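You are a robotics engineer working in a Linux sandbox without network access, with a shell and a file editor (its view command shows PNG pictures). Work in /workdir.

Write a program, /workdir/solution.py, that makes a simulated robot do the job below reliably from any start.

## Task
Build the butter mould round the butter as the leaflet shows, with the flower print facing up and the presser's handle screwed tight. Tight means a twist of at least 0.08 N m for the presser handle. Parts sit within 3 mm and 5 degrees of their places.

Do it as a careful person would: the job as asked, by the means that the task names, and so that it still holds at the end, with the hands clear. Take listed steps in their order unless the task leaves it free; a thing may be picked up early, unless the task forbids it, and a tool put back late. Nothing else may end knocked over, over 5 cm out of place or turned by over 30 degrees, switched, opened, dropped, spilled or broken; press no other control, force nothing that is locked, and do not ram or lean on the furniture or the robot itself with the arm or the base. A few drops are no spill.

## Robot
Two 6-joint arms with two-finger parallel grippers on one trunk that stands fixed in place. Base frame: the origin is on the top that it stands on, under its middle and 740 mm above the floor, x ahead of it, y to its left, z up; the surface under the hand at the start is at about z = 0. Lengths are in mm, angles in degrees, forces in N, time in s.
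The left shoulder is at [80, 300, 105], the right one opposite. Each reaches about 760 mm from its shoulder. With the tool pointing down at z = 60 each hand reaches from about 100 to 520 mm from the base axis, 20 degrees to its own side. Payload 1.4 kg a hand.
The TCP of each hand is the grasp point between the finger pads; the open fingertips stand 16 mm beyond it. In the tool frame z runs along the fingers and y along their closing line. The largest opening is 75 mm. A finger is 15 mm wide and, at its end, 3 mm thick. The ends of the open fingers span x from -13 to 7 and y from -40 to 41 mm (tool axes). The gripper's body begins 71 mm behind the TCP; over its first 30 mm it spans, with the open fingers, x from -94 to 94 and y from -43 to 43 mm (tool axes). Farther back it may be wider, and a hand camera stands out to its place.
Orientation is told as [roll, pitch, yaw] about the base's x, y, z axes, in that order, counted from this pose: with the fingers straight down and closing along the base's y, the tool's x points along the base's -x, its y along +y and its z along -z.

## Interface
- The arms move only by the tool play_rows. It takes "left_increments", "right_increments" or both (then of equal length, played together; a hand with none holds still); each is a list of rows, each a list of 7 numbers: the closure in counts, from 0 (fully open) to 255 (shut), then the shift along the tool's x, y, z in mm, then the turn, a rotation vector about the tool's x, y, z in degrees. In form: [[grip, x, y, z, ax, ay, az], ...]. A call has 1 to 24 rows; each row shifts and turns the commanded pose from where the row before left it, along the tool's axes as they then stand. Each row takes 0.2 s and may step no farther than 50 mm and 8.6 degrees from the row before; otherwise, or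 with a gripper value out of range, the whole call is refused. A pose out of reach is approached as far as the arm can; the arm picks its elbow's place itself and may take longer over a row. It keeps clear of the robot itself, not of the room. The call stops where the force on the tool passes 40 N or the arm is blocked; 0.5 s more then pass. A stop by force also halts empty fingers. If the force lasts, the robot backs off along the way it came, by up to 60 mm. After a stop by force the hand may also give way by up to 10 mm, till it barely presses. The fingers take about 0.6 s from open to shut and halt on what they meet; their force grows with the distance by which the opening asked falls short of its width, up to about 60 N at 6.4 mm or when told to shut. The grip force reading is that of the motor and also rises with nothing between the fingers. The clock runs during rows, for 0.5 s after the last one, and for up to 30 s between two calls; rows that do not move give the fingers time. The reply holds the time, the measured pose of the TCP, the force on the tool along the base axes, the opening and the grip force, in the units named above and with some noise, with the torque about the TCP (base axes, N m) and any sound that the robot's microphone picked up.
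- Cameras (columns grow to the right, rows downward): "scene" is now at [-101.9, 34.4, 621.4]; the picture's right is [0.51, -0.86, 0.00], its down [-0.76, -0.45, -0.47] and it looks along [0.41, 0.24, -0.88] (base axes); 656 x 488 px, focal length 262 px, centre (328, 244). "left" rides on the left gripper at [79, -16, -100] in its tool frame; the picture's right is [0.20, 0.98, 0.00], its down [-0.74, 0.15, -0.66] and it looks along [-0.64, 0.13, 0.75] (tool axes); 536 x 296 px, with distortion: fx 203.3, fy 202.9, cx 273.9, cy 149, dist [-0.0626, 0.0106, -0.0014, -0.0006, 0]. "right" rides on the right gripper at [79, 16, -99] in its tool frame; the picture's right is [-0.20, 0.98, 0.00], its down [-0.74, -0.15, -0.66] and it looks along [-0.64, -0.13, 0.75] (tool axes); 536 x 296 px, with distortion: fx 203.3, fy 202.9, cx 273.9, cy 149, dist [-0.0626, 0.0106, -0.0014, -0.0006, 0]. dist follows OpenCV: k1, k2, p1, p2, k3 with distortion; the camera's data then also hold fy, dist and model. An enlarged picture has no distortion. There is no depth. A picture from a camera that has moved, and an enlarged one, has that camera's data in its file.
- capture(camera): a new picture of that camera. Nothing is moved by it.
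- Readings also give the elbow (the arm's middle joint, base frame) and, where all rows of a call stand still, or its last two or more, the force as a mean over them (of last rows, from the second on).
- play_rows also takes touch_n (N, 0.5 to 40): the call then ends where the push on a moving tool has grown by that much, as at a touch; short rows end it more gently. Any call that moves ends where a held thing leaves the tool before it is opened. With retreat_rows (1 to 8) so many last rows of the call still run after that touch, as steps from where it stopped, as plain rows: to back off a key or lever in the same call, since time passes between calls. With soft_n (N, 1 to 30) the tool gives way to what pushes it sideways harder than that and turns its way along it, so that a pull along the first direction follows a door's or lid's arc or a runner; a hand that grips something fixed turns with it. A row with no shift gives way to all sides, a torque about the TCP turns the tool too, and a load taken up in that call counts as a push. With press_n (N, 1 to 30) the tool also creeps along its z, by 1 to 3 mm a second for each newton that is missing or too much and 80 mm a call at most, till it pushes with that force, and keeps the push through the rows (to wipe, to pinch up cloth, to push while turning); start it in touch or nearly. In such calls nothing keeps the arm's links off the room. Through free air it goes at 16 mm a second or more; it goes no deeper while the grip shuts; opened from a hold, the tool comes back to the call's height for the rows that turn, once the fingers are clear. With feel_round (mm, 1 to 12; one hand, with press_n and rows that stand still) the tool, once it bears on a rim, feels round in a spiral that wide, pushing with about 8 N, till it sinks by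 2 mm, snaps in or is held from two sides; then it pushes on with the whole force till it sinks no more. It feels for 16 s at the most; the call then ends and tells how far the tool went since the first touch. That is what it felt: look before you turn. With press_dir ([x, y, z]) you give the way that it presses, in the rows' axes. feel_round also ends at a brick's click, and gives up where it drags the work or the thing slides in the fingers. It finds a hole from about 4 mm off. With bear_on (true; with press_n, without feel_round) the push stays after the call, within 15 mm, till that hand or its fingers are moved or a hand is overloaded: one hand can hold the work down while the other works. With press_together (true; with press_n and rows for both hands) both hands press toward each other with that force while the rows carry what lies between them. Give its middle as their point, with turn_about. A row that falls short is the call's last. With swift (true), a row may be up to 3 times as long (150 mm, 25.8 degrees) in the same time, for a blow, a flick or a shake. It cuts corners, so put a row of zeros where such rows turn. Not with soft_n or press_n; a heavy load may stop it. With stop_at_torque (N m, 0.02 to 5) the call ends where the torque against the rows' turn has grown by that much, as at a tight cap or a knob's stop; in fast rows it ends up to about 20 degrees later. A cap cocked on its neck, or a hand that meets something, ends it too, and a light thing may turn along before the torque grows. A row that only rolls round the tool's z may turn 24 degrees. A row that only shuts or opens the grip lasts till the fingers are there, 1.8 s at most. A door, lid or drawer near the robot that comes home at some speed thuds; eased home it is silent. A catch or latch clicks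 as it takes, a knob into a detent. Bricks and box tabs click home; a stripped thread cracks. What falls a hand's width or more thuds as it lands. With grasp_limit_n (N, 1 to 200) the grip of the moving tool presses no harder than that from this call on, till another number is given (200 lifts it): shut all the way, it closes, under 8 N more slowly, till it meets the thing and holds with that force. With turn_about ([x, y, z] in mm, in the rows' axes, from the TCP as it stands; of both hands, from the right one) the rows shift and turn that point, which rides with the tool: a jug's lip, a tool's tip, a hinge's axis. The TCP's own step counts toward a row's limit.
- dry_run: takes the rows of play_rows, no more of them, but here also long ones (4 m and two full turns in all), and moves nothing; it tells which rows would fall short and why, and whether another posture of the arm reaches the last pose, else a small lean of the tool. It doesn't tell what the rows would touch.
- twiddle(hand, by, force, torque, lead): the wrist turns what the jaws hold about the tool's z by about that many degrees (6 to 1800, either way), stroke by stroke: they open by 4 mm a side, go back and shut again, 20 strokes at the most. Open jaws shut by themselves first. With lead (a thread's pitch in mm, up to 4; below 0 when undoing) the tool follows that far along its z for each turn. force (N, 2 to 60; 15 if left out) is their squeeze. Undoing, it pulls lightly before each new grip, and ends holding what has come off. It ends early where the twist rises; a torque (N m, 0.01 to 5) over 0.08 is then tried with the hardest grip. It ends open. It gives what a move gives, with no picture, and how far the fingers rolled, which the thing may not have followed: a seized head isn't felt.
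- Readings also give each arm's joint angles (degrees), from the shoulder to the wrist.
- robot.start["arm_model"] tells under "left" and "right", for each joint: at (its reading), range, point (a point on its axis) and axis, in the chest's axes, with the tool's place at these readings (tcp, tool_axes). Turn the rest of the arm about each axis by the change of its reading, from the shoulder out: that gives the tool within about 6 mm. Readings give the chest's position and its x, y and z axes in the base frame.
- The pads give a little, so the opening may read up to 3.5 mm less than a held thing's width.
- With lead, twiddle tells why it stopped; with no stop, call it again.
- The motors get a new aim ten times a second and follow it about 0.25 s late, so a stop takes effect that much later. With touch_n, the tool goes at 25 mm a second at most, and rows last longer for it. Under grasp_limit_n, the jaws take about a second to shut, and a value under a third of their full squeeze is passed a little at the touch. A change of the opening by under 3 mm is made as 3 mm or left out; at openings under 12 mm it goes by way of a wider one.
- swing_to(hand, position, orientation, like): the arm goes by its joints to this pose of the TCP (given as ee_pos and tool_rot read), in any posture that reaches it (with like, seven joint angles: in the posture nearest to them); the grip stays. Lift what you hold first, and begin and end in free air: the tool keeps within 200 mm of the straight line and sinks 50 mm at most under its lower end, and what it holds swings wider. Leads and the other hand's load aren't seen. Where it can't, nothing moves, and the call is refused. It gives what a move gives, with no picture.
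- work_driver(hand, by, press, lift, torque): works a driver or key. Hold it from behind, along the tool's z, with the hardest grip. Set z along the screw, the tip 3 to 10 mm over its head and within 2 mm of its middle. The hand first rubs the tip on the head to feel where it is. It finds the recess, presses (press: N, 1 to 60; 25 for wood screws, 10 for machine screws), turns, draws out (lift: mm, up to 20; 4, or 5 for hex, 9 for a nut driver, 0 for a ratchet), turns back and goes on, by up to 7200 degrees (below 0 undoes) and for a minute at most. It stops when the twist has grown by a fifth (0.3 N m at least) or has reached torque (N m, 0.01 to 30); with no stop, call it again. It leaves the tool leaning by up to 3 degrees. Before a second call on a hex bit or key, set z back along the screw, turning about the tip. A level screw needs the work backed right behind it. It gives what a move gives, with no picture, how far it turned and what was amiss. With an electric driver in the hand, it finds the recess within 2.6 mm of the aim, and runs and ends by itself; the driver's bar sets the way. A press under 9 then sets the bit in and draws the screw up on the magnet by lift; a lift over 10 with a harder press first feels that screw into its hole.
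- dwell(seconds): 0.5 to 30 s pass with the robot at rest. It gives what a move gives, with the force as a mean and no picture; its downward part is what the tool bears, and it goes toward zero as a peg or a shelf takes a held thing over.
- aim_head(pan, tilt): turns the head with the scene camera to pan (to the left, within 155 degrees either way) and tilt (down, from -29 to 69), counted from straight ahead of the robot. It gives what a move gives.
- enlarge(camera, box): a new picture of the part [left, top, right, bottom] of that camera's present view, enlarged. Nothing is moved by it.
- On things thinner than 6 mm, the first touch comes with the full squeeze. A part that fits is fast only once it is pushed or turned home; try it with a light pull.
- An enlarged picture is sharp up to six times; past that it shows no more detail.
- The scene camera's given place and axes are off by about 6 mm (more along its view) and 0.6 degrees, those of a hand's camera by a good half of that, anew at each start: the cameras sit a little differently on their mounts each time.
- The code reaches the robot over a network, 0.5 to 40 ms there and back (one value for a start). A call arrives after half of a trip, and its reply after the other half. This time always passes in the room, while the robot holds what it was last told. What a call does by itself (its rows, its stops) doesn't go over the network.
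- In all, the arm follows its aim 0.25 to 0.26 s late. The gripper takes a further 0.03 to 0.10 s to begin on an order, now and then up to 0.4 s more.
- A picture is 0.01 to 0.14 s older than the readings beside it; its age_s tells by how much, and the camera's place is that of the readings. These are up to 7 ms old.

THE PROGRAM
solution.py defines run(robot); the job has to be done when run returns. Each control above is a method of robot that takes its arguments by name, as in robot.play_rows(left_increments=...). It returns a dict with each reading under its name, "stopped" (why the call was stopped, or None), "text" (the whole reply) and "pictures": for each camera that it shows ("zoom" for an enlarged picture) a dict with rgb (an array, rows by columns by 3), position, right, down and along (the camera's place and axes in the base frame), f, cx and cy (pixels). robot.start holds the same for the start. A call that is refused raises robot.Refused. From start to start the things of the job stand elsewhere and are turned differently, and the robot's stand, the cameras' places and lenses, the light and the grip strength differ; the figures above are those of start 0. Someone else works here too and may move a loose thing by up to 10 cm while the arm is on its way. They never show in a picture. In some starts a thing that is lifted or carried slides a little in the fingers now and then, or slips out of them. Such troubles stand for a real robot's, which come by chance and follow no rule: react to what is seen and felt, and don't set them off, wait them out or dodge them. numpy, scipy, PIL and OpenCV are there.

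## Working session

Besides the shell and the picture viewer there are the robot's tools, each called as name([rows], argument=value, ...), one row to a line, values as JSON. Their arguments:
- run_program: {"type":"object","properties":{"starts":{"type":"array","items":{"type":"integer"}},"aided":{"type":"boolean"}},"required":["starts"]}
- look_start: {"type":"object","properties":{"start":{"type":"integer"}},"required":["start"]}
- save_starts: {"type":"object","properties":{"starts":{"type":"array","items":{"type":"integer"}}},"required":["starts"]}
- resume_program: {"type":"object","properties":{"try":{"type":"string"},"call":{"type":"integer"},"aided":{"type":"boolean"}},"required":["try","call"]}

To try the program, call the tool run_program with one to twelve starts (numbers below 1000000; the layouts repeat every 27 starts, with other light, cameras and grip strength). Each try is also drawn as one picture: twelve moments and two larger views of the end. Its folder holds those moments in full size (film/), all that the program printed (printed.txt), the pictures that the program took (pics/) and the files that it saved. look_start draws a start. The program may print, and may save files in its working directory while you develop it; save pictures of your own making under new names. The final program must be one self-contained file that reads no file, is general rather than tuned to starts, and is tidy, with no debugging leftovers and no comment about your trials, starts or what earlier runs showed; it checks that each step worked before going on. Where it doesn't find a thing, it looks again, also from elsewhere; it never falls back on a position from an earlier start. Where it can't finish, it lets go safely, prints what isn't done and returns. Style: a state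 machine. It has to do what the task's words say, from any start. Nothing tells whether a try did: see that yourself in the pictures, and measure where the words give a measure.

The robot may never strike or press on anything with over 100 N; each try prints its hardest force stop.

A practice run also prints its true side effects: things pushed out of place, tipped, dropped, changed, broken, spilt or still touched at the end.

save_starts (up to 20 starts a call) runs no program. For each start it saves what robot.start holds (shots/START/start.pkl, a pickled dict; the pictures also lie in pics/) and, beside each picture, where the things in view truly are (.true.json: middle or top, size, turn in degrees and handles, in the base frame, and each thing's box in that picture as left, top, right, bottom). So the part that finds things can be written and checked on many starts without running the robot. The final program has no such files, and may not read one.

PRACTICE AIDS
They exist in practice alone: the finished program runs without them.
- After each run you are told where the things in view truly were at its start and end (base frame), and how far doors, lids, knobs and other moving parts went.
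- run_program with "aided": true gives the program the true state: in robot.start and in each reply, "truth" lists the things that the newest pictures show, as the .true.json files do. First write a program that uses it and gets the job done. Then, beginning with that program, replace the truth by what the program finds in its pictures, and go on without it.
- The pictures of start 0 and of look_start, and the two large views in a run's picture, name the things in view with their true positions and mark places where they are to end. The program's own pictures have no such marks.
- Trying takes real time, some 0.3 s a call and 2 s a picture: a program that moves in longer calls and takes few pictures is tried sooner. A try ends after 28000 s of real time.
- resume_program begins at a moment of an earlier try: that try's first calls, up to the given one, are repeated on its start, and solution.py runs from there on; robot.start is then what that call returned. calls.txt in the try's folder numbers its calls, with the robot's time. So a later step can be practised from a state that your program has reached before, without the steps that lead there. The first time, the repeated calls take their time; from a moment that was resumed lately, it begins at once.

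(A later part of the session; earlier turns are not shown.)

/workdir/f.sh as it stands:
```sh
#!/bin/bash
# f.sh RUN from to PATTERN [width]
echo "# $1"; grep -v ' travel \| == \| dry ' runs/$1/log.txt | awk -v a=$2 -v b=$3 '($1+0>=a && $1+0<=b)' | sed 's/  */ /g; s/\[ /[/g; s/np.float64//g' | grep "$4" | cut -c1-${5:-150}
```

```bash
cd /workdir; ./f.sh 045_start189 795 850 "TRUTH\|stroke\|regrip\|handle\|SETBACK" 220
```

```text
# 045_start189
 795 1062 TRUTH side(425,339,58 y171 t1) end(369,380,62 y-9 t0) presser(429,370,103 y170 t1) handle(428,370,137 y-121 t1)
 796 1063 TRUTH presser(428,370,103 y170 t1) handle(428,370,138 y-131 t1)
 797 1064 TRUTH handle(428,369,137 y-141 t1)
 798 1065 TRUTH side(435,402,58 y-9 t0) handle(428,369,137 y-151 t1)
 799 1066 TRUTH handle(428,369,137 y-161 t1)
 800 1067 TRUTH handle(428,369,137 y-171 t1)
 801 1068 TRUTH presser(428,370,103 y171 t1) handle(428,370,137 y179 t1)
 802 1069 TRUTH presser(428,370,103 y170 t1) handle(428,369,137 y169 t1)
 803 1070 TRUTH handle(428,370,136 y159 t1)
 804 1071 TRUTH handle(428,369,137 y149 t1)
 805 1072 TRUTH handle(428,369,136 y139 t1)
 806 1073 TRUTH side(425,338,58 y171 t1) presser(428,369,103 y170 t1) handle(428,369,136 y130 t1)
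 806 1073 stroke 8.65 30 [6 2 6 5 8 5 7 7] [3.0, 0.1, 0.8] 15.60 [-5.74 -0.25 8.85]
 807 1074 TRUTH handle(428,369,136 y129 t1)
 808 1074 TRUTH side(425,339,58 y171 t1) yoke(349,384,87 y-9 t0) presser(428,370,103 y170 t0) handle(428,370,136 y129 t0)
 809 1080 TRUTH side(435,404,60 y-9 t3) end(491,363,63 y171 t2) yoke(512,360,90 y171 t3) side(425,341,58 y171 t3) end(369,383,63 y-8 t2) yoke(348,387,88 y-9 t1) presser(424,379,117 y172 t17) handle(417,385,149 y130 t17)
 810 1081 TRUTH plate(430,371,34 y-9 t0) side(435,404,61 y-9 t3) yoke(511,360,91 y171 t3) side(425,341,59 y171 t2) end(369,382,62 y-8 t2) yoke(348,386,88 y-9 t2) presser(423,378,117 y172 t18) handle(414,382,149 y130 t18)
 813 1081 note l handle 0.05 0.09 25 0.02 [0.19 0.05 -0.06 0. 0.02 -0. ] False
 813 1081 note l handle 0.04 0.05 51 0.09 [0.04 0.31 -0.24 -0.07 -0.02 0. ] False
 813 1081 note s handle 0.08 0.06 47 0.05 [0.16 -0.23 0.11 0.05 0.03 -0.01] False
 813 1081 ERR regrip handle [-18.51 8.21 -11.85] tilt 0.06 18
 813 1081 SETBACK the handle has come off the stud
 814 1093 TRUTH butter(434,371,64 y-10 t0) side(435,403,58 y-9 t0) end(491,362,62 y171 t0) yoke(512,358,87 y171 t0) side(425,339,58 y171 t0) end(369,382,62 y-9 t0) yoke(349,384,87 y-9 t0) presser(429,373,103 y171 t0) han
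 822 1104 RUMMAGE handle 0 [562.59 473.59 23.6 ]
 828 1119 RUMMAGE handle 1 [445.1 388.98 124.35]
 833 1130 RUMMAGE handle 2 [432.53 379.66 129.82]
 835 1130 note l handle 0.75 0.72 16 0.54 [0.23 -1.2 0.8 0.12 -0.15 -0.02] True
 835 1130 note l handle 0.67 0.64 74 1.48 [0.67 0.25 0.82 0.89 -1.47 -0.01] True
 835 1130 note l handle 0.47 0.47 16 0.26 [0.12 -1.52 0.4 -0.05 0.03 -0.06] True
 835 1130 note l handle 0.30 0.17 74 2.72 [-0.36 0.56 0.77 -1.85 -0.58 0.01] False
 835 1130 note l handle 0.47 0.47 16 0.26 [-0.12 1.52 0.4 0.05 -0.03 -0.06] True
 835 1130 note l handle 0.30 0.17 74 2.73 [0.34 -0.6 0.8 1.81 0.56 0.02] False
 835 1130 note l handle 0.75 0.72 16 0.54 [-0.23 1.2 0.8 -0.12 0.15 -0.02] True
 835 1130 note l handle 0.67 0.64 74 1.48 [-0.67 -0.25 0.82 -0.89 1.47 -0.01] True
 835 1130 note l handle 0.69 0.66 16 0.86 [-1.33 0.81 1.08 -0.16 0.08 0. ] True
 835 1130 note l handle 0.77 0.75 73 5.56 [-0.39 -0.91 1.54 -3.51 0.2 0.28] True
 835 1130 note l handle 0.48 0.46 16 0.14 [0.48 0.99 0.02 -0.08 0. -0.06] True
 835 1130 note l handle 0.28 0.17 74 2.01 [-0.46 -0.33 0.27 1.9 -0.64 0.05] False
 835 1130 note l handle 0.48 0.46 16 0.14 [-0.48 -0.99 0.02 0.08 -0. -0.06] True
 835 1130 note l handle 0.29 0.17 73 2.03 [0.45 0.34 0.26 -1.9 0.62 0.04] False
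 835 1130 note l handle 0.69 0.66 16 0.86 [1.33 -0.81 1.09 0.16 -0.08 0. ] True
 835 1130 note l handle 0.77 0.75 73 5.57 [0.39 0.91 1.54 3.52 -0.21 0.28] True
 835 1130 adopt handle 0.71 [27. -6. -6. 27. 34. -5. -5. 34.]
 835 1130 note l handle 0.76 0.72 16 0.01 [0.03 0.01 -0.15 0.11 -0.01 -0.02] True
 835 1130 note l handle 0.79 0.75 73 1.10 [0.74 -0.09 1.24 -0.93 0.75 0.56] True
 835 1130 LEG handle left handle lean 10.00 [-1.04 0. 40.91] 1.01 [429.89 377.68 102.89] 36
 841 1140 note l handle 0.55 0.53 24 0.59 [-0.37 -0.55 0.24 0.22 -0.23 0.16] True
 841 1140 note l handle 0.75 0.72 59 2.93 [-1.99 -0.31 -1.51 -0.09 -0.04 0.14] True
 841 1140 note l handle 0.61 0.58 23 0.28 [-1.72 -0.97 -0.75 0.04 -0.09 -0. ] True
 841 1140 note l handle 0.75 0.71 59 0.37 [-0.73 -0.08 -0.53 -0.22 0.03 0.12] True
 841 1140 note l handle 0.75 0.71 59 0.55 [-2.43 -1.04 -1.23 -0.2 -0.03 0.15] True
 841 1140 note l handle 0.61 0.59 24 0.01 [-0.01 -0.01 -0.05 0.01 -0.03 0. ] True
 841 1140 no mishap handle [0.65 0.54 0.54] [-0.64 -0.22 -0.28 0.01 -0.03 0.21]
 841 1140 ERR grasp handle [-1.41 -0.14 -0.81] tilt 0.86 0
 844 1146 TRUTH side(435,403,58 y-9 t1) yoke(512,359,87 y171 t0) yoke(349,385,87 y-9 t0) presser(429,374,103 y171 t0) handle(429,374,136 y130 t0)
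 845 1148 TRUTH butter(434,370,64 y-10 t0) yoke(512,358,87 y171 t0) presser(428,373,103 y171 t1) handle(428,373,137 y134 t1)
 847 1150 TRUTH presser(429,373,104 y170 t1) handle(428,372,137 y125 t1)
 848 1151 TRUTH end(369,381,62 y-9 t0) yoke(349,384,87 y-9 t0) presser(429,372,104 y169 t1) handle(428,372,137 y115 t1)
 849 1152 TRUTH butter(434,371,64 y-10 t0) presser(428,372,104 y170 t2) handle(427,372,138 y105 t2)
 850 1153 TRUTH yoke(349,385,87 y-9 t0) presser(429,372,104 y169 t2) handle(428,372,137 y95 t2)
```

```bash
cd /workdir; cat src/job.py
```

```text
# ---------------------------------------------------------------- the job

PARK = {"left": np.array([135.0, 55, 35, 28, 0, 0]), "right": np.array([-135.0, 55, 35, 28, 0, 0])}
OVERLOOK = [-15, 105, 80, 0]
OTHER = {"left": "right", "right": "left"}
HANDLE_SQUEEZE = 18.0
TIGHT = 0.11
PATIENCE = 12


class Job:
    """The state machine: each state is a method that returns the next state, or raises a Setback."""

    def __init__(self, robot):
        self.robot = robot
        self.arms = {side: Arm(robot, side) for side in MOUNT}
        self.world = World(self.arms, robot.start)
        self.eyes = Eyes(robot, self.world)
        self.filled, self.trued, self.failed, self.twists = {}, set(), [], []
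        self.leg = self.source = self.intent = self.trouble = self.gates = None
        self.setbacks = self.moves = self.progress = self.nudges = 0

    def run(self, state):
        while state:
            mark(self, state)
            try:
                state = state()
            except (Setback, self.robot.Refused) as trouble:
                trace("SETBACK", trouble)
                self.setbacks, self.trouble = self.setbacks + 1, trouble
                state = self.recover if self.setbacks < PATIENCE else self.give_up

    # ---- helpers

    @property
    def arm(self):
        return self.arms[self.leg.side]

    @property
    def kind(self):
        return kind_of(self.leg.name)

    def carrying(self):
        return self.leg is not None and self.leg.name in self.world.children(self.leg.side)

    def gripping(self):
        narrowest, width = 0.7 * self.leg.grip.width, self.leg.grip.width
        return narrowest < self.arm.reading("opening") < width + 2.5 and self.arm.reading("finger_force") > 1

    def balls(self, side):
        held = [np.c_[apply(self.world.value[n], skin(kind_of(n))[:, :3]), skin(kind_of(n))[:, 3]]
                for n in self.world.children(side) if kind_of(n) in BULK]
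        return np.concatenate([hand_balls(side, self.arms[side].reading("opening")), *held])

    def travel(self, side, q, speed=1.0):
        arm = self.arms[side]
        path = find_path(self.world, side, arm.q, q, self.balls(side))
        trace("travel", side, q, "none" if path is None else len(path))
        if path is None:
            raise Setback(f"the {side} arm has no clear way")
        arm.swing(path, speed)

    def rise(self, height):
        """Lift the hand, a little aside where the robot's body is in the way."""
        world, side = self.world, self.leg.side
        paths = [np.array([above(world, side, shift(*h * aside) @ world.pose(side), h) for h in np.linspace(3, height, 5)])
                 for aside in np.r_[[[0, 0]], circle(0, 0, 0.25, 8), circle(0, 0, 0.5, 8)]]
        self.arm.follow(max(paths, key=lambda qs: min(own_gap(side, qs[1:], self.balls(side)).min(), 8)), 0.3)

    def hover(self, tool, height, speed):
        """Go over a pose of the tool; a hand whose camera leans under it is drawn back, as far as there is room, to see below."""
        world, side = self.world, self.leg.side
        back = -tool[:2, 2] * (tool[2, 0] < -0.45)
        qs = np.array([above(world, side, shift(*distance * back) @ tool, height) for distance in (80, 55, 30, 0)])
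        room = np.minimum(Room(world).clearance(side, qs, self.balls(side)).min(1), 15)
        self.travel(side, qs[np.argmax(room + 10 * np.minimum(np.r_[leeway(qs[:-1]), 2], 2))], speed)

    def parked(self, side):
        return np.abs(self.arms[side].q - PARK[side]).max() < 5

    def park(self, side):
        if not self.parked(side):
            self.travel(side, PARK[side])

    def gauge(self, side):
        """Before an arm's first work, look over the table with its camera to learn how far its readings are off."""
        eyes = self.eyes
        offsets = [eyes.middle(name) - MOUNT[side] for name in eyes.landmarks() if side not in self.trued]
        for x, y, _ in sorted(offsets, key=lambda offset: not 240 < np.linalg.norm(offset) < 555)[:4]:
            self.travel(side, np.r_[np.clip(np.degrees(np.arctan2(y, x)), -60, 60), OVERLOOK, 0])
            view = eyes.snap(side)
            good = eyes.true_up(view)
            show(self, view, "true up")
            if good:
                break
        self.trued.add(side)

    def seat(self, goal):
        """A part's place, going by how the mould really stands."""
        world, T = self.world, PLACES[goal]
        if kind_of(goal) in ("end", "yoke", "presser"):
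            a, b = (apply(world.value[self.filled[side]] @ inv(PLACES[side]), [T[0, 3], PLACES[side][1, 3], 93])
                    for side in ("side A", "side B"))
            skew = np.degrees((b[0] - a[0]) / 64) if goal != "presser" else 0
            T = flat(*((a + b) / 2)[:2], skew) @ shift(-T[0, 3]) @ T
        if goal == "handle":
            return world.pose("presser") @ shift(z=BULK["presser"][2])
        return world.pose("base") @ T

    def target(self):
        return self.seat(self.leg.goal) @ self.leg.place if self.leg.goal else self.leg.place

    def misplacement(self):
        """Shift and turn of the part from its target, in the target's axes."""
        return untwist(inv(self.target()) @ self.world.pose(self.leg.name))

    def pick_posture(self, height):
        """The posture that is this far back from the grip, along the fingers' way in."""
        leg, part = self.leg, self.source @ self.leg.spin
        way, skew = way_in(self.kind, part, leg.grip.T)[0], SKEW_OUT.get(self.kind) if np.isfinite(leg.grip.drop) else None
        return entering(self.world, leg.side, skew, shift(*height * (way - UP)) @ part, leg.grip.T, height)[0]

    def place_posture(self, height, offset=np.eye(4)):
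        leg, skew = self.leg, SKEW_IN.get(self.kind) if self.leg.goal else None
        return entering(self.world, leg.side, skew, self.target() @ offset, inv(self.world.value[leg.name]), height)[0]

    def descend(self, height, speed):
        """Go to this height over the next gate, a side board at a slant that keeps it off the butter; tells how far aside it ends."""
        gate, aside = self.gates[0], (height - 3) * (self.kind == "side")
        self.arm.follow([self.place_posture(gate + height, shift(y=aside))], speed, free=gate == GATES[self.kind][0])
        trace("  fk ", self.misplacement(), self.arm.aim - self.arm.q)
        return np.hypot(*self.misplacement()[:2] - [0, aside])

    def floor(self):
        """The height over its place at which a part is let go, so that the fingers touch nothing below."""
        leg = self.leg
        tips = apply(inv(self.world.value[leg.name]), hand_balls(leg.side, leg.grip.width)[:TIPS, :3])
        deeper = BULK[self.kind][2] - leg.grip.depth - tips[:, 2].min()
        return np.clip(leg.grip.drop + deeper * (leg.grip.drop > 1), 0, max(GATES[self.kind][-1] - 3, 0))

    def watch(self):
        """Look at the carried part and the mould together, as a whole and close up."""
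        leg, eyes, world = self.leg, self.eyes, self.world
        if not self.gripping():
            raise Setback(f"the {leg.name} has left the fingers")
        views = eyes.views(leg.side, leg.name)
        if leg.goal:
            eyes.note_mould(views)
        eyes.note_held(views, leg.name)
        show(self, views, "watch")
        trace("watch", self.misplacement(), "in hand", untwist(world.value[leg.name] @ leg.spin @ leg.grip.T))

    def close(self):
        """Grip firmly; the butter is held by an opening just under its width, which squeezes it with a few newtons."""
        arm, width = self.arm, self.leg.grip.width
        if self.kind != "butter":
            return arm.shut(HANDLE_SQUEEZE if self.kind == "handle" else 200)
        for opening in width - np.array([1.9, 2.5, 3.1]):
            arm.open(width + 3)
            arm.open(opening, 4)
            trace("butter", opening, arm.reading("opening"), arm.reading("finger_force"))
            if arm.reading("finger_force") > 2:
                break

    def astray(self, goal, name):
        """How far a part is from a place, as a share of what the job allows; a side board has to be upright for the yokes."""
        kind, middle = kind_of(name), shift(z=BULK[kind_of(name)][2] / 2)
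        T = inv(PLACES[goal] @ middle) @ self.world.value[name] @ middle
        off = min((untwist(T @ turn("z", spin)) for spin in SPINS.get(kind, [0, 180])), key=np.linalg.norm)
        trace("  off", name, off) if np.linalg.norm(off) < 20 else 0
        return max(np.linalg.norm(off[:3]) / 3, np.linalg.norm(off[3:]) / (3 if kind == "side" else 5))

    def take_stock(self):
        """Which places are filled, going by where the parts were last seen; what is shut in by later parts has to stay."""
        world = self.world
        filled = {goal: name for goal, name in self.filled.items() if name in world.value and shut_in(world, name)}
        for goal in PLACES:
            allowed = (0.5 if goal == "butter" and "side" not in map(kind_of, world.children("base")) else 1) + 0.1 * self.setbacks
            for name in world.children("base"):
                if kind_of(name) == kind_of(goal) and self.astray(goal, name) < allowed:
                    filled[goal] = name
        self.filled = filled

    # ---- states: getting ready

    def wake(self):
        """Raise each hand, find its camera's true place by its fingers, and swing the arm out of the head's view."""
        for side, arm in self.arms.items():
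            raised = np.array([-np.sign(MOUNT[side][1]) * 10, -5, 85, 20, 0, 0])
            arm.swing([arm.q - [0, 35, 0, 0, 0, 0], raised])
            for opening in (75, 25):
                arm.open(opening)
                view = self.eyes.snap(side)
                self.eyes.note(view, side, tries=2, least=(0.3, 0))
                show(self, view, "fingers")
            trace("lens", side, untwist(inv(self.eyes.mount[side]) @ self.world.value[side + " camera"]))
            arm.swing([np.r_[PARK[side][0], raised[1:]], PARK[side]])
        return self.survey

    def survey(self):
        for side in MOUNT:
            self.park(side)
        self.eyes.survey()
        self.take_stock()
        return self.choose

    def choose(self):
        """Plan the next move for the first step of the leaflet that is not done."""
        world = self.world
        wanting = [goal for goal in PLACES if goal not in self.filled]
        if not wanting:
            return self.finish
        kind = kind_of(wanting[0])
        names = [n for n in world.things() if kind_of(n) == kind and n not in self.filled.values()]
        names, held = [n for n in names if world.parent[n] == "base"] or names, None
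        if self.carrying():
            names, held = [self.leg.name], self.leg.grip._replace(T=inv(world.value[self.leg.name]))
        elif self.eyes.missing():
            return self.rummage
        if not names or "base" not in world.value:
            return self.scout
        goals = {goal: self.seat(goal) for goal in wanting if kind_of(goal) == kind}
        leg = choose_leg(world, names, goals, self.leg and self.leg.side, self.eyes.bare, self.failed, held)
        self.moves += 1
        if leg is None or self.moves > 3 * PATIENCE:
            raise Setback(f"the hands cannot bring the {kind} to its place")
        self.leg = leg._replace(place=inv(goals[leg.goal]) @ leg.place) if leg.goal else leg
        trace("LEG", leg.name, leg.side, leg.goal, "lean", np.degrees(np.arctan2(-leg.grip.T[2, 0], -leg.grip.T[2, 2])), leg.grip.T[:3, 3], leg.cost, leg.place[:3, 3], leg.grip.width)
        if held:
            return self.carry
        if not self.parked(OTHER[leg.side]):
            self.park(OTHER[leg.side])
        return self.approach if leg.side in self.trued else self.true_up

    def true_up(self):
        self.gauge(self.leg.side)
        return self.choose

    # ---- states: moving a part

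    def approach(self):
        """Bring the hand over the part and find it with the hand's camera."""
        leg, world = self.leg, self.world
        self.source = world.pose(leg.name)
        self.intent = self.pick_posture(0)
        way, sunk = way_in(self.kind, self.source @ leg.spin, leg.grip.T)
        self.arm.open(leg.grip.width + leg.grip.slack)
        self.hover(shift(*sunk * way) @ self.source @ leg.spin @ leg.grip.T, 70, 1.0)
        view = self.eyes.snap(leg.side)
        found = self.eyes.take_in(view, leg.name)
        show(self, view, "approach")
        if not found:
            self.eyes.lose(leg.name, self.setbacks > 0)
            raise Setback(f"the {leg.name} is gone")
        moved = untwist(inv(self.source) @ world.pose(leg.name))
        if np.abs(moved).max() > 15:
            raise Setback(f"the {leg.name} has been moved")
        return self.grasp

    def grasp(self):
        """Look again from close by, come down round the part, grip it and lift it clear."""
        leg, world, arm, kind = self.leg, self.world, self.arm, self.kind
        self.source = world.pose(leg.name)
        sunk = way_in(kind, self.source @ leg.spin, leg.grip.T)[1]
        self.travel(leg.side, self.pick_posture(sunk + 12), 0.7)
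        views = [self.eyes.snap(leg.side), self.eyes.snap(leg.side, apply(self.source @ leg.spin, leg.grip.T[:3, 3]), 80)]
        seen = self.eyes.recheck(views, leg.name, [(world.value[leg.name], spread([4, 3, 2.5, 1, 1, 2]), 0.1)], 1)
        show(self, views, "grasp")
        if not seen:
            raise Setback(f"the {leg.name} is not under the hand")
        if leg.goal and kind == "side" and np.abs(self.misplacement()[:3]).max() < 3:
            return self.straighten
        self.source = world.pose(leg.name)
        arm.follow([self.pick_posture(h) for h in np.linspace(sunk + 6, 3, 4)], 0.3)
        arm.follow([self.pick_posture(0.7)], 0.1)
        off = untwist(inv(world.pose(leg.side)) @ self.source @ leg.spin @ leg.grip.T)
        self.close()
        trace("grasp", off, arm.reading("opening"), arm.reading("finger_force"))
        if not self.gripping():
            arm.open(leg.grip.width + leg.grip.slack)
            raise Setback(f"the fingers missed the {leg.name}")
        lift, on_stud = max(entry_of(world, leg.name) + CLEAR, 20), world.parent[leg.name] == "presser"
        nominal = inv(leg.spin @ leg.grip.T)
        doubt = [1.5, 0.5, 1.5, 4, 4, 4] if kind == "handle" else [1.2, 0.3, 1.2, 0.6, 1.5, 0.6]
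        world.put(leg.name, twist(off * [1, 0, 1, 0, 1, 0]) @ nominal, spread(doubt, inv(nominal)), leg.side)
        if on_stud:
            return self.screw
        arm.follow([self.pick_posture(h) for h in np.linspace(2, lift, 4)], 0.25)
        return self.carry

    def straighten(self):
        """A side board that leans in its slot is drawn upright by closing the fingers lightly round where it belongs."""
        leg, world, arm = self.leg, self.world, self.arm
        self.source = self.target()
        arm.open(50)
        arm.follow([self.pick_posture(h) for h in np.linspace(leg.grip.depth + 10, 4, 5)], 0.2)
        arm.open(0, 12, 4)
        world.put(leg.name, inv(world.pose(leg.side)) @ self.source, seated("side"), leg.side)
        return self.release

    def carry(self):
        leg, world, kind = self.leg, self.world, self.kind
        self.gates = list(GATES[kind]) if leg.goal else [0]
        self.intent = self.place_posture(leg.grip.drop if leg.goal else 0)
        aside = shift(y=20) if leg.goal and kind == "side" else np.eye(4)
        self.hover(self.target() @ aside @ inv(world.value[leg.name]), self.gates[0] + 35, 0.7)
        if not self.gripping():
            raise Setback(f"the {leg.name} has left the fingers")
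        view, expected = self.eyes.snap(leg.side), self.target()
        if leg.goal and not (self.eyes.take_in(view, "base") or self.eyes.take_in(self.eyes.close_up("base"), "base")):
            raise Setback("the base is not under the hand")
        show(self, view, "carry")
        if np.abs(untwist(inv(expected) @ self.target())).max() > 15:
            raise Setback("the base has been moved")
        if not leg.goal:
            return self.set_down
        self.descend(14, 0.4)
        return self.line_up

    def set_down(self):
        arm = self.arm
        arm.follow([self.place_posture(12)], 0.4)
        self.watch()
        arm.follow([self.place_posture(h) for h in (6, 2)], 0.15)
        arm.follow([self.place_posture(-2)], 0.08, free=False)
        trace("down", self.misplacement())
        return self.release

    def line_up(self):
        """Come down to just over the next gate, by sight."""
        self.watch()
        for height in (7, 3, 3, 3, 3):
            for _ in range(3):
                if self.descend(height, 0.1) < 0.2 * height:
                    break
            self.watch()
            if height == 3 and np.hypot(*self.misplacement()[:2]) < 0.9:
                break
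        return self.release if self.kind == "butter" else self.push

    def push(self):
        """Press the part lightly through the gate, feeling round if it bears on the rim."""
        leg, arm, gate = self.leg, self.arm, self.gates[0]
        depth, through = max(gate - 7, self.floor() - 2), max(gate - 2.5, self.floor() + 1.5)
        bias = np.zeros(2)
        for size in (0, 1.0, 2.0, 3.0):
            if size:
                phases = np.arange(21) * np.pi / 3
                heights = gate + np.interp(phases, [2, 10], [2.5, -3.5])
                arm.play(arm.leading([self.place_posture(h, shift(*bias + size * np.sin([a / 3, a]))) for h, a in zip(heights, phases)]))
            arm.follow([self.place_posture(h, shift(*bias)) for h in np.linspace(gate + (-3.5 if size else 1), depth, 3)], 0.06, free=False)
            trace("pushed", size, self.misplacement(), arm.reading("force"))
            if self.misplacement()[2] > through:
                bias = np.clip(bias - 0.7 * self.misplacement()[:2], -2, 2)
                self.watch()
            if self.misplacement()[2] <= through:
                break
        else:
            raise Setback(f"the {leg.name} does not go in")
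        self.gates.pop(0)
        if self.kind == "handle":
            self.twists = []
            return self.screw
        floor = self.gates[0] + 10 if self.gates else self.floor()
        if depth > floor:
            arm.follow([self.place_posture(h) for h in np.linspace(depth, floor, 6)], 0.2, free=False)
        if self.gates:
            return self.line_up
        self.watch()
        return self.release

    def release(self):
        leg, world, arm, kind = self.leg, self.world, self.arm, self.kind
        hold, T = inv(world.value[leg.name]), world.pose(leg.name)
        x, y, _, _, _, yaw = self.misplacement() * (kind == "butter")
        if kind != "butter":
            arm.relax()
            trace("  relaxed", untwist(inv(T) @ world.pose(leg.name))[:3])
            arm.shut(8)
        arm.open(leg.grip.width + 3.5, force=8)
        trace("  opened", untwist(inv(T) @ world.pose(leg.name))[:3], arm.reading("opening"))
        arm.open(leg.grip.width + (7 if leg.grip.width < 20 and leg.goal else min(leg.grip.slack, 14)))
        if leg.goal:
            world.put(leg.name, inv(world.pose("base")) @ self.target() @ flat(x, y, yaw), seated(kind), "base")
        else:
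            self.eyes.stand(leg.name, shift(*(T - leg.place)[:2, 3]) @ leg.place, (3, 3, 3))
        skew, (way, sunk) = SKEW_IN.get(kind) if leg.goal else None, way_in(kind, T, hold)
        arm.follow([entering(world, leg.side, skew, shift(*h * (way - UP) * (not leg.goal)) @ T, hold, h)[0]
                    for h in np.linspace(2, sunk + 10, 4)], 0.25)
        return self.check

    def check(self):
        """See from two heights that the part sits where it belongs, and that those before it still do."""
        leg, world, eyes, seen = self.leg, self.world, self.eyes, set()
        for height in (0, 55):
            if height:
                self.rise(height)
            views = eyes.views(leg.side, leg.name, 90 + height)
            if leg.goal:
                seen |= eyes.note_mould(views, leg.name)
            elif eyes.weigh(views, leg.name, 1) > 0.4:
                seen.add(leg.name)
            show(self, views, "check")
        if leg.goal == "butter":
            self.park(leg.side)
            eyes.refit(eyes.close_up("butter"), "butter")
        trace("CHECK", leg.name, leg.name in seen, self.misplacement())
        gone = [name for name in (world.children("base") if leg.goal else [leg.name]) if name not in seen]
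        for name in gone:
            eyes.lose(name)
        if gone:
            raise Setback(f"the {gone[0]} is not where it was put")
        self.take_stock()
        if leg.goal and leg.goal not in self.filled:
            raise Setback(f"the {leg.name} does not sit right")
        if len(self.filled) > self.progress:
            self.progress, self.setbacks, self.moves, self.failed = len(self.filled), 0, 0, []
        return self.choose

    # ---- states: the handle

    def tight(self):
        """Whether the last two steps of turning met clearly more twist than those before."""
        return len(self.twists) > 1 and min(self.twists[-2:]) > min(np.median(self.twists), 0.09) + TIGHT

    def screw(self):
        """Turn the handle clockwise round the mould's middle, step by step, as far as the wrist goes or till it is tight."""
        world, arm, side = self.world, self.arm, self.leg.side
        height, axis = self.misplacement()[2], apply(world.pose("base"), PLACES["handle"][:3, 3])
        tool = pose(self.target()[:3, :3], axis + (height + (-2.5 if height > 8 else 0.5)) * UP) @ inv(world.value["handle"])
        for _ in range(2):
            arm.follow([world.joints_for(side, tool)], 0.1, free=False)
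        for angle in range(10, screw_sweep(world, side, about(axis, -10) @ tool, axis, 1.5) + 11, 10):
            arm.play(arm.leading(world.joints_for(side, about(axis, [5 - angle, -angle]) @ tool)), slipping=True)
            self.twists.append(arm.reading("torque")[2])
            if self.tight():
                break
        trace("stroke", height, len(self.twists), np.int_(100 * np.array(self.twists[-8:])), arm.reading("force"), arm.reading("finger_force"), (world.pose("handle")[:3, 3] - axis))
        arm.relax()
        arm.open(52)
        world.put("handle", shift(z=BULK["presser"][2] + height), spread([0.3, 0.3, 1.5, 1, 1, 0]), "presser")
        world.put("presser", PLACES["presser"], spread([1.5, 1.2, 0.2, 0.3, 0.3, 1.5]), "base")
        return self.regrip

    def regrip(self):
        """Swing the open fingers back round the handle, see how it sits, and grip it anew unless it is tight and central."""
        world, eyes, arm, side = self.world, self.eyes, self.arm, self.leg.side
        spins, grips = turn("z", np.arange(0, 360, 10.0)), [grip for grip in GRIPS["handle"] if grip.T[2, 2] < -0.7]
        stud, axis = self.seat("handle"), self.seat("handle")[:3, 3]
        tools = stud @ shift(z=self.misplacement()[2]) @ spins[:, None] @ np.array([grip.T for grip in grips])
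        k, g = np.unravel_index((screw_sweep(world, side, tools, axis) - 250 * tools[..., 2, 2]).argmax(), tools.shape[:2])
        now = world.pose(side)
        back = wrap(yaw_of(tools[k, g]) - yaw_of(now) - 90) + 90
        path = [about(axis, back * t) @ blend(now, about(axis, -back) @ tools[k, g], t) for t in np.linspace(0.1, 1, 10)]
        arm.follow(world.joints_for(side, np.array(path)), 0.8)
        views = eyes.views(side, "handle", 90)
        eyes.note_mould(views, "presser")
        seen = eyes.weigh(views, "handle", 1) > 0.35
        show(self, views, "regrip")
        if not seen:
            eyes.lose("handle")
            raise Setback("the handle has come off the stud")
        self.leg = self.leg._replace(grip=grips[g], spin=np.eye(4), place=spins[k])
        height, aside = self.misplacement()[2], np.hypot(*world.value["presser"][:2, 3])
        trace("regrip", height, "lean", np.degrees(np.arccos(-grips[g].T[2, 2])), back, self.tight(), untwist(world.value["presser"]))
        if self.tight() and height < 2.5:
            self.nudges += 1
            if aside < 1.6 + 0.3 * self.nudges:
                self.filled["handle"] = "handle"
                self.rise(45)
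                return self.choose
        elif self.tight() or len(self.twists) > 250:
            self.twists = []
            raise Setback("the handle does not screw down")
        arm.follow([world.joints_for(side, self.target() @ shift(z=height) @ grips[g].T)], 0.1)
        off = untwist(inv(world.pose(side)) @ self.target() @ shift(z=height) @ grips[g].T)
        self.close()
        world.put("handle", twist(off * [1, 0, 1, 0, 1, 0]) @ inv(grips[g].T), spread([0.5] * 6), side)
        return self.screw

    # ---- states: after a setback, and the end

    def recover(self):
        """Get the hand clear, take stock of what it holds, and doubt what has been seen."""
        leg, world = self.leg, self.world
        if leg is None:
            return self.survey
        if self.intent is not None:
            self.failed.append((leg.side, self.intent))
            self.intent = None
        if self.carrying() and not self.gripping():
            self.eyes.lose(leg.name)
        if not self.carrying() and self.arm.reading("opening") > 4 and self.arm.reading("finger_force") > 1:
            self.arm.open(self.arm.reading("opening") + 8, 3, 8)
        world.loosen(leg.side, spread(2 * SLACK))
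        self.arm.unlearn()
        if self.setbacks % 4 == 3 and not self.carrying():
            world.unsettle(leg.side)
            self.trued.discard(leg.side)
        if world.pose(leg.side)[2, 3] < 230 and not self.parked(leg.side):
            self.rise(50)
        return self.choose if self.carrying() else self.survey

    def rummage(self):
        """Find a part that has fallen, however it lies: with the head and, from two sides, with a hand."""
        world, eyes, name = self.world, self.eyes, self.eyes.missing()[0]
        (place, reach), span = eyes.lost[name], 2 * BULK[kind_of(name)][0]
        eyes.widen(name)
        for side in MOUNT:
            self.park(side)
        clues, hunch = [eyes.clues(eyes.snap("scene", place, 2 * reach + span), name)], place
        seats = [world.pose("base") @ T for goal, T in PLACES.items() if kind_of(goal) == kind_of(name) and "base" in world.value]
        for look in range(3):
            poses = Rummage(world, kind_of(name), clues, hunch, 90 if look else reach).poses(seats)
            hunch, before = (poses[0] @ centre(kind_of(name)))[:3, 3], hunch
            trace("RUMMAGE", name, look, hunch)
            if look and np.linalg.norm(hunch - before) < 60 * look:
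                break
            side, clues = lookout(world, MOUNT, hunch, 0)[0], clues[:1]
            self.park(OTHER[side])
            self.gauge(side)
            self.arms[side].open(75)
            for aside in (-70, 70):
                self.travel(*lookout(world, [side], hunch, aside))
                clues.append(eyes.clues(eyes.snap(side), name))
        views = [eyes.snap(side), eyes.snap(side, hunch, span + 70)]
        found = eyes.adopt(views, name, poses)
        show(self, views[1], "rummage")
        if not found:
            raise Setback(f"the {name} is not to be found")
        self.take_stock()
        return self.choose

    def scout(self):
        """Look for what is missing from elsewhere: with each hand, and with the head as the arms move out of its way."""
        world, eyes = self.world, self.eyes
        known = len(world.value)
        for side in MOUNT:
            self.park(OTHER[side])
            self.gauge(side)
            for heading in np.sign(MOUNT[side][1]) * np.array([110, 60, 10, -40]):
                self.travel(side, np.r_[heading, OVERLOOK, (75, 0, -75)[self.setbacks % 3]])
                for view in (eyes.snap("scene"), eyes.anchor(eyes.snap(side))):
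                    eyes.discover(view, self.setbacks > 0)
                if len(world.value) > known:
                    return self.survey
        raise Setback("a part is nowhere in sight")

    def finish(self):
        for side in MOUNT:
            self.park(side)
        print("The mould is built and its handle is tight.")

    def give_up(self):
        """Put back what is held, take the hands away and tell what is not done."""
        print(f"Not done: {', '.join(goal for goal in PLACES if goal not in self.filled) or 'parking'} ({self.trouble}).")
        steps = []
        if self.carrying() and self.gripping():
            if np.abs(self.misplacement()[:3]).max() > 15:
                self.leg = self.leg._replace(goal=None, place=self.source)
                steps += [self.carry, self.set_down]
            steps += [self.arm.touch_down, self.release]
        for step in steps + [partial(self.park, side) for side in MOUNT]:
            with suppress(Setback, self.robot.Refused):
                step()


def run(robot):
    job = Job(robot)
    job.run(job.wake)
```

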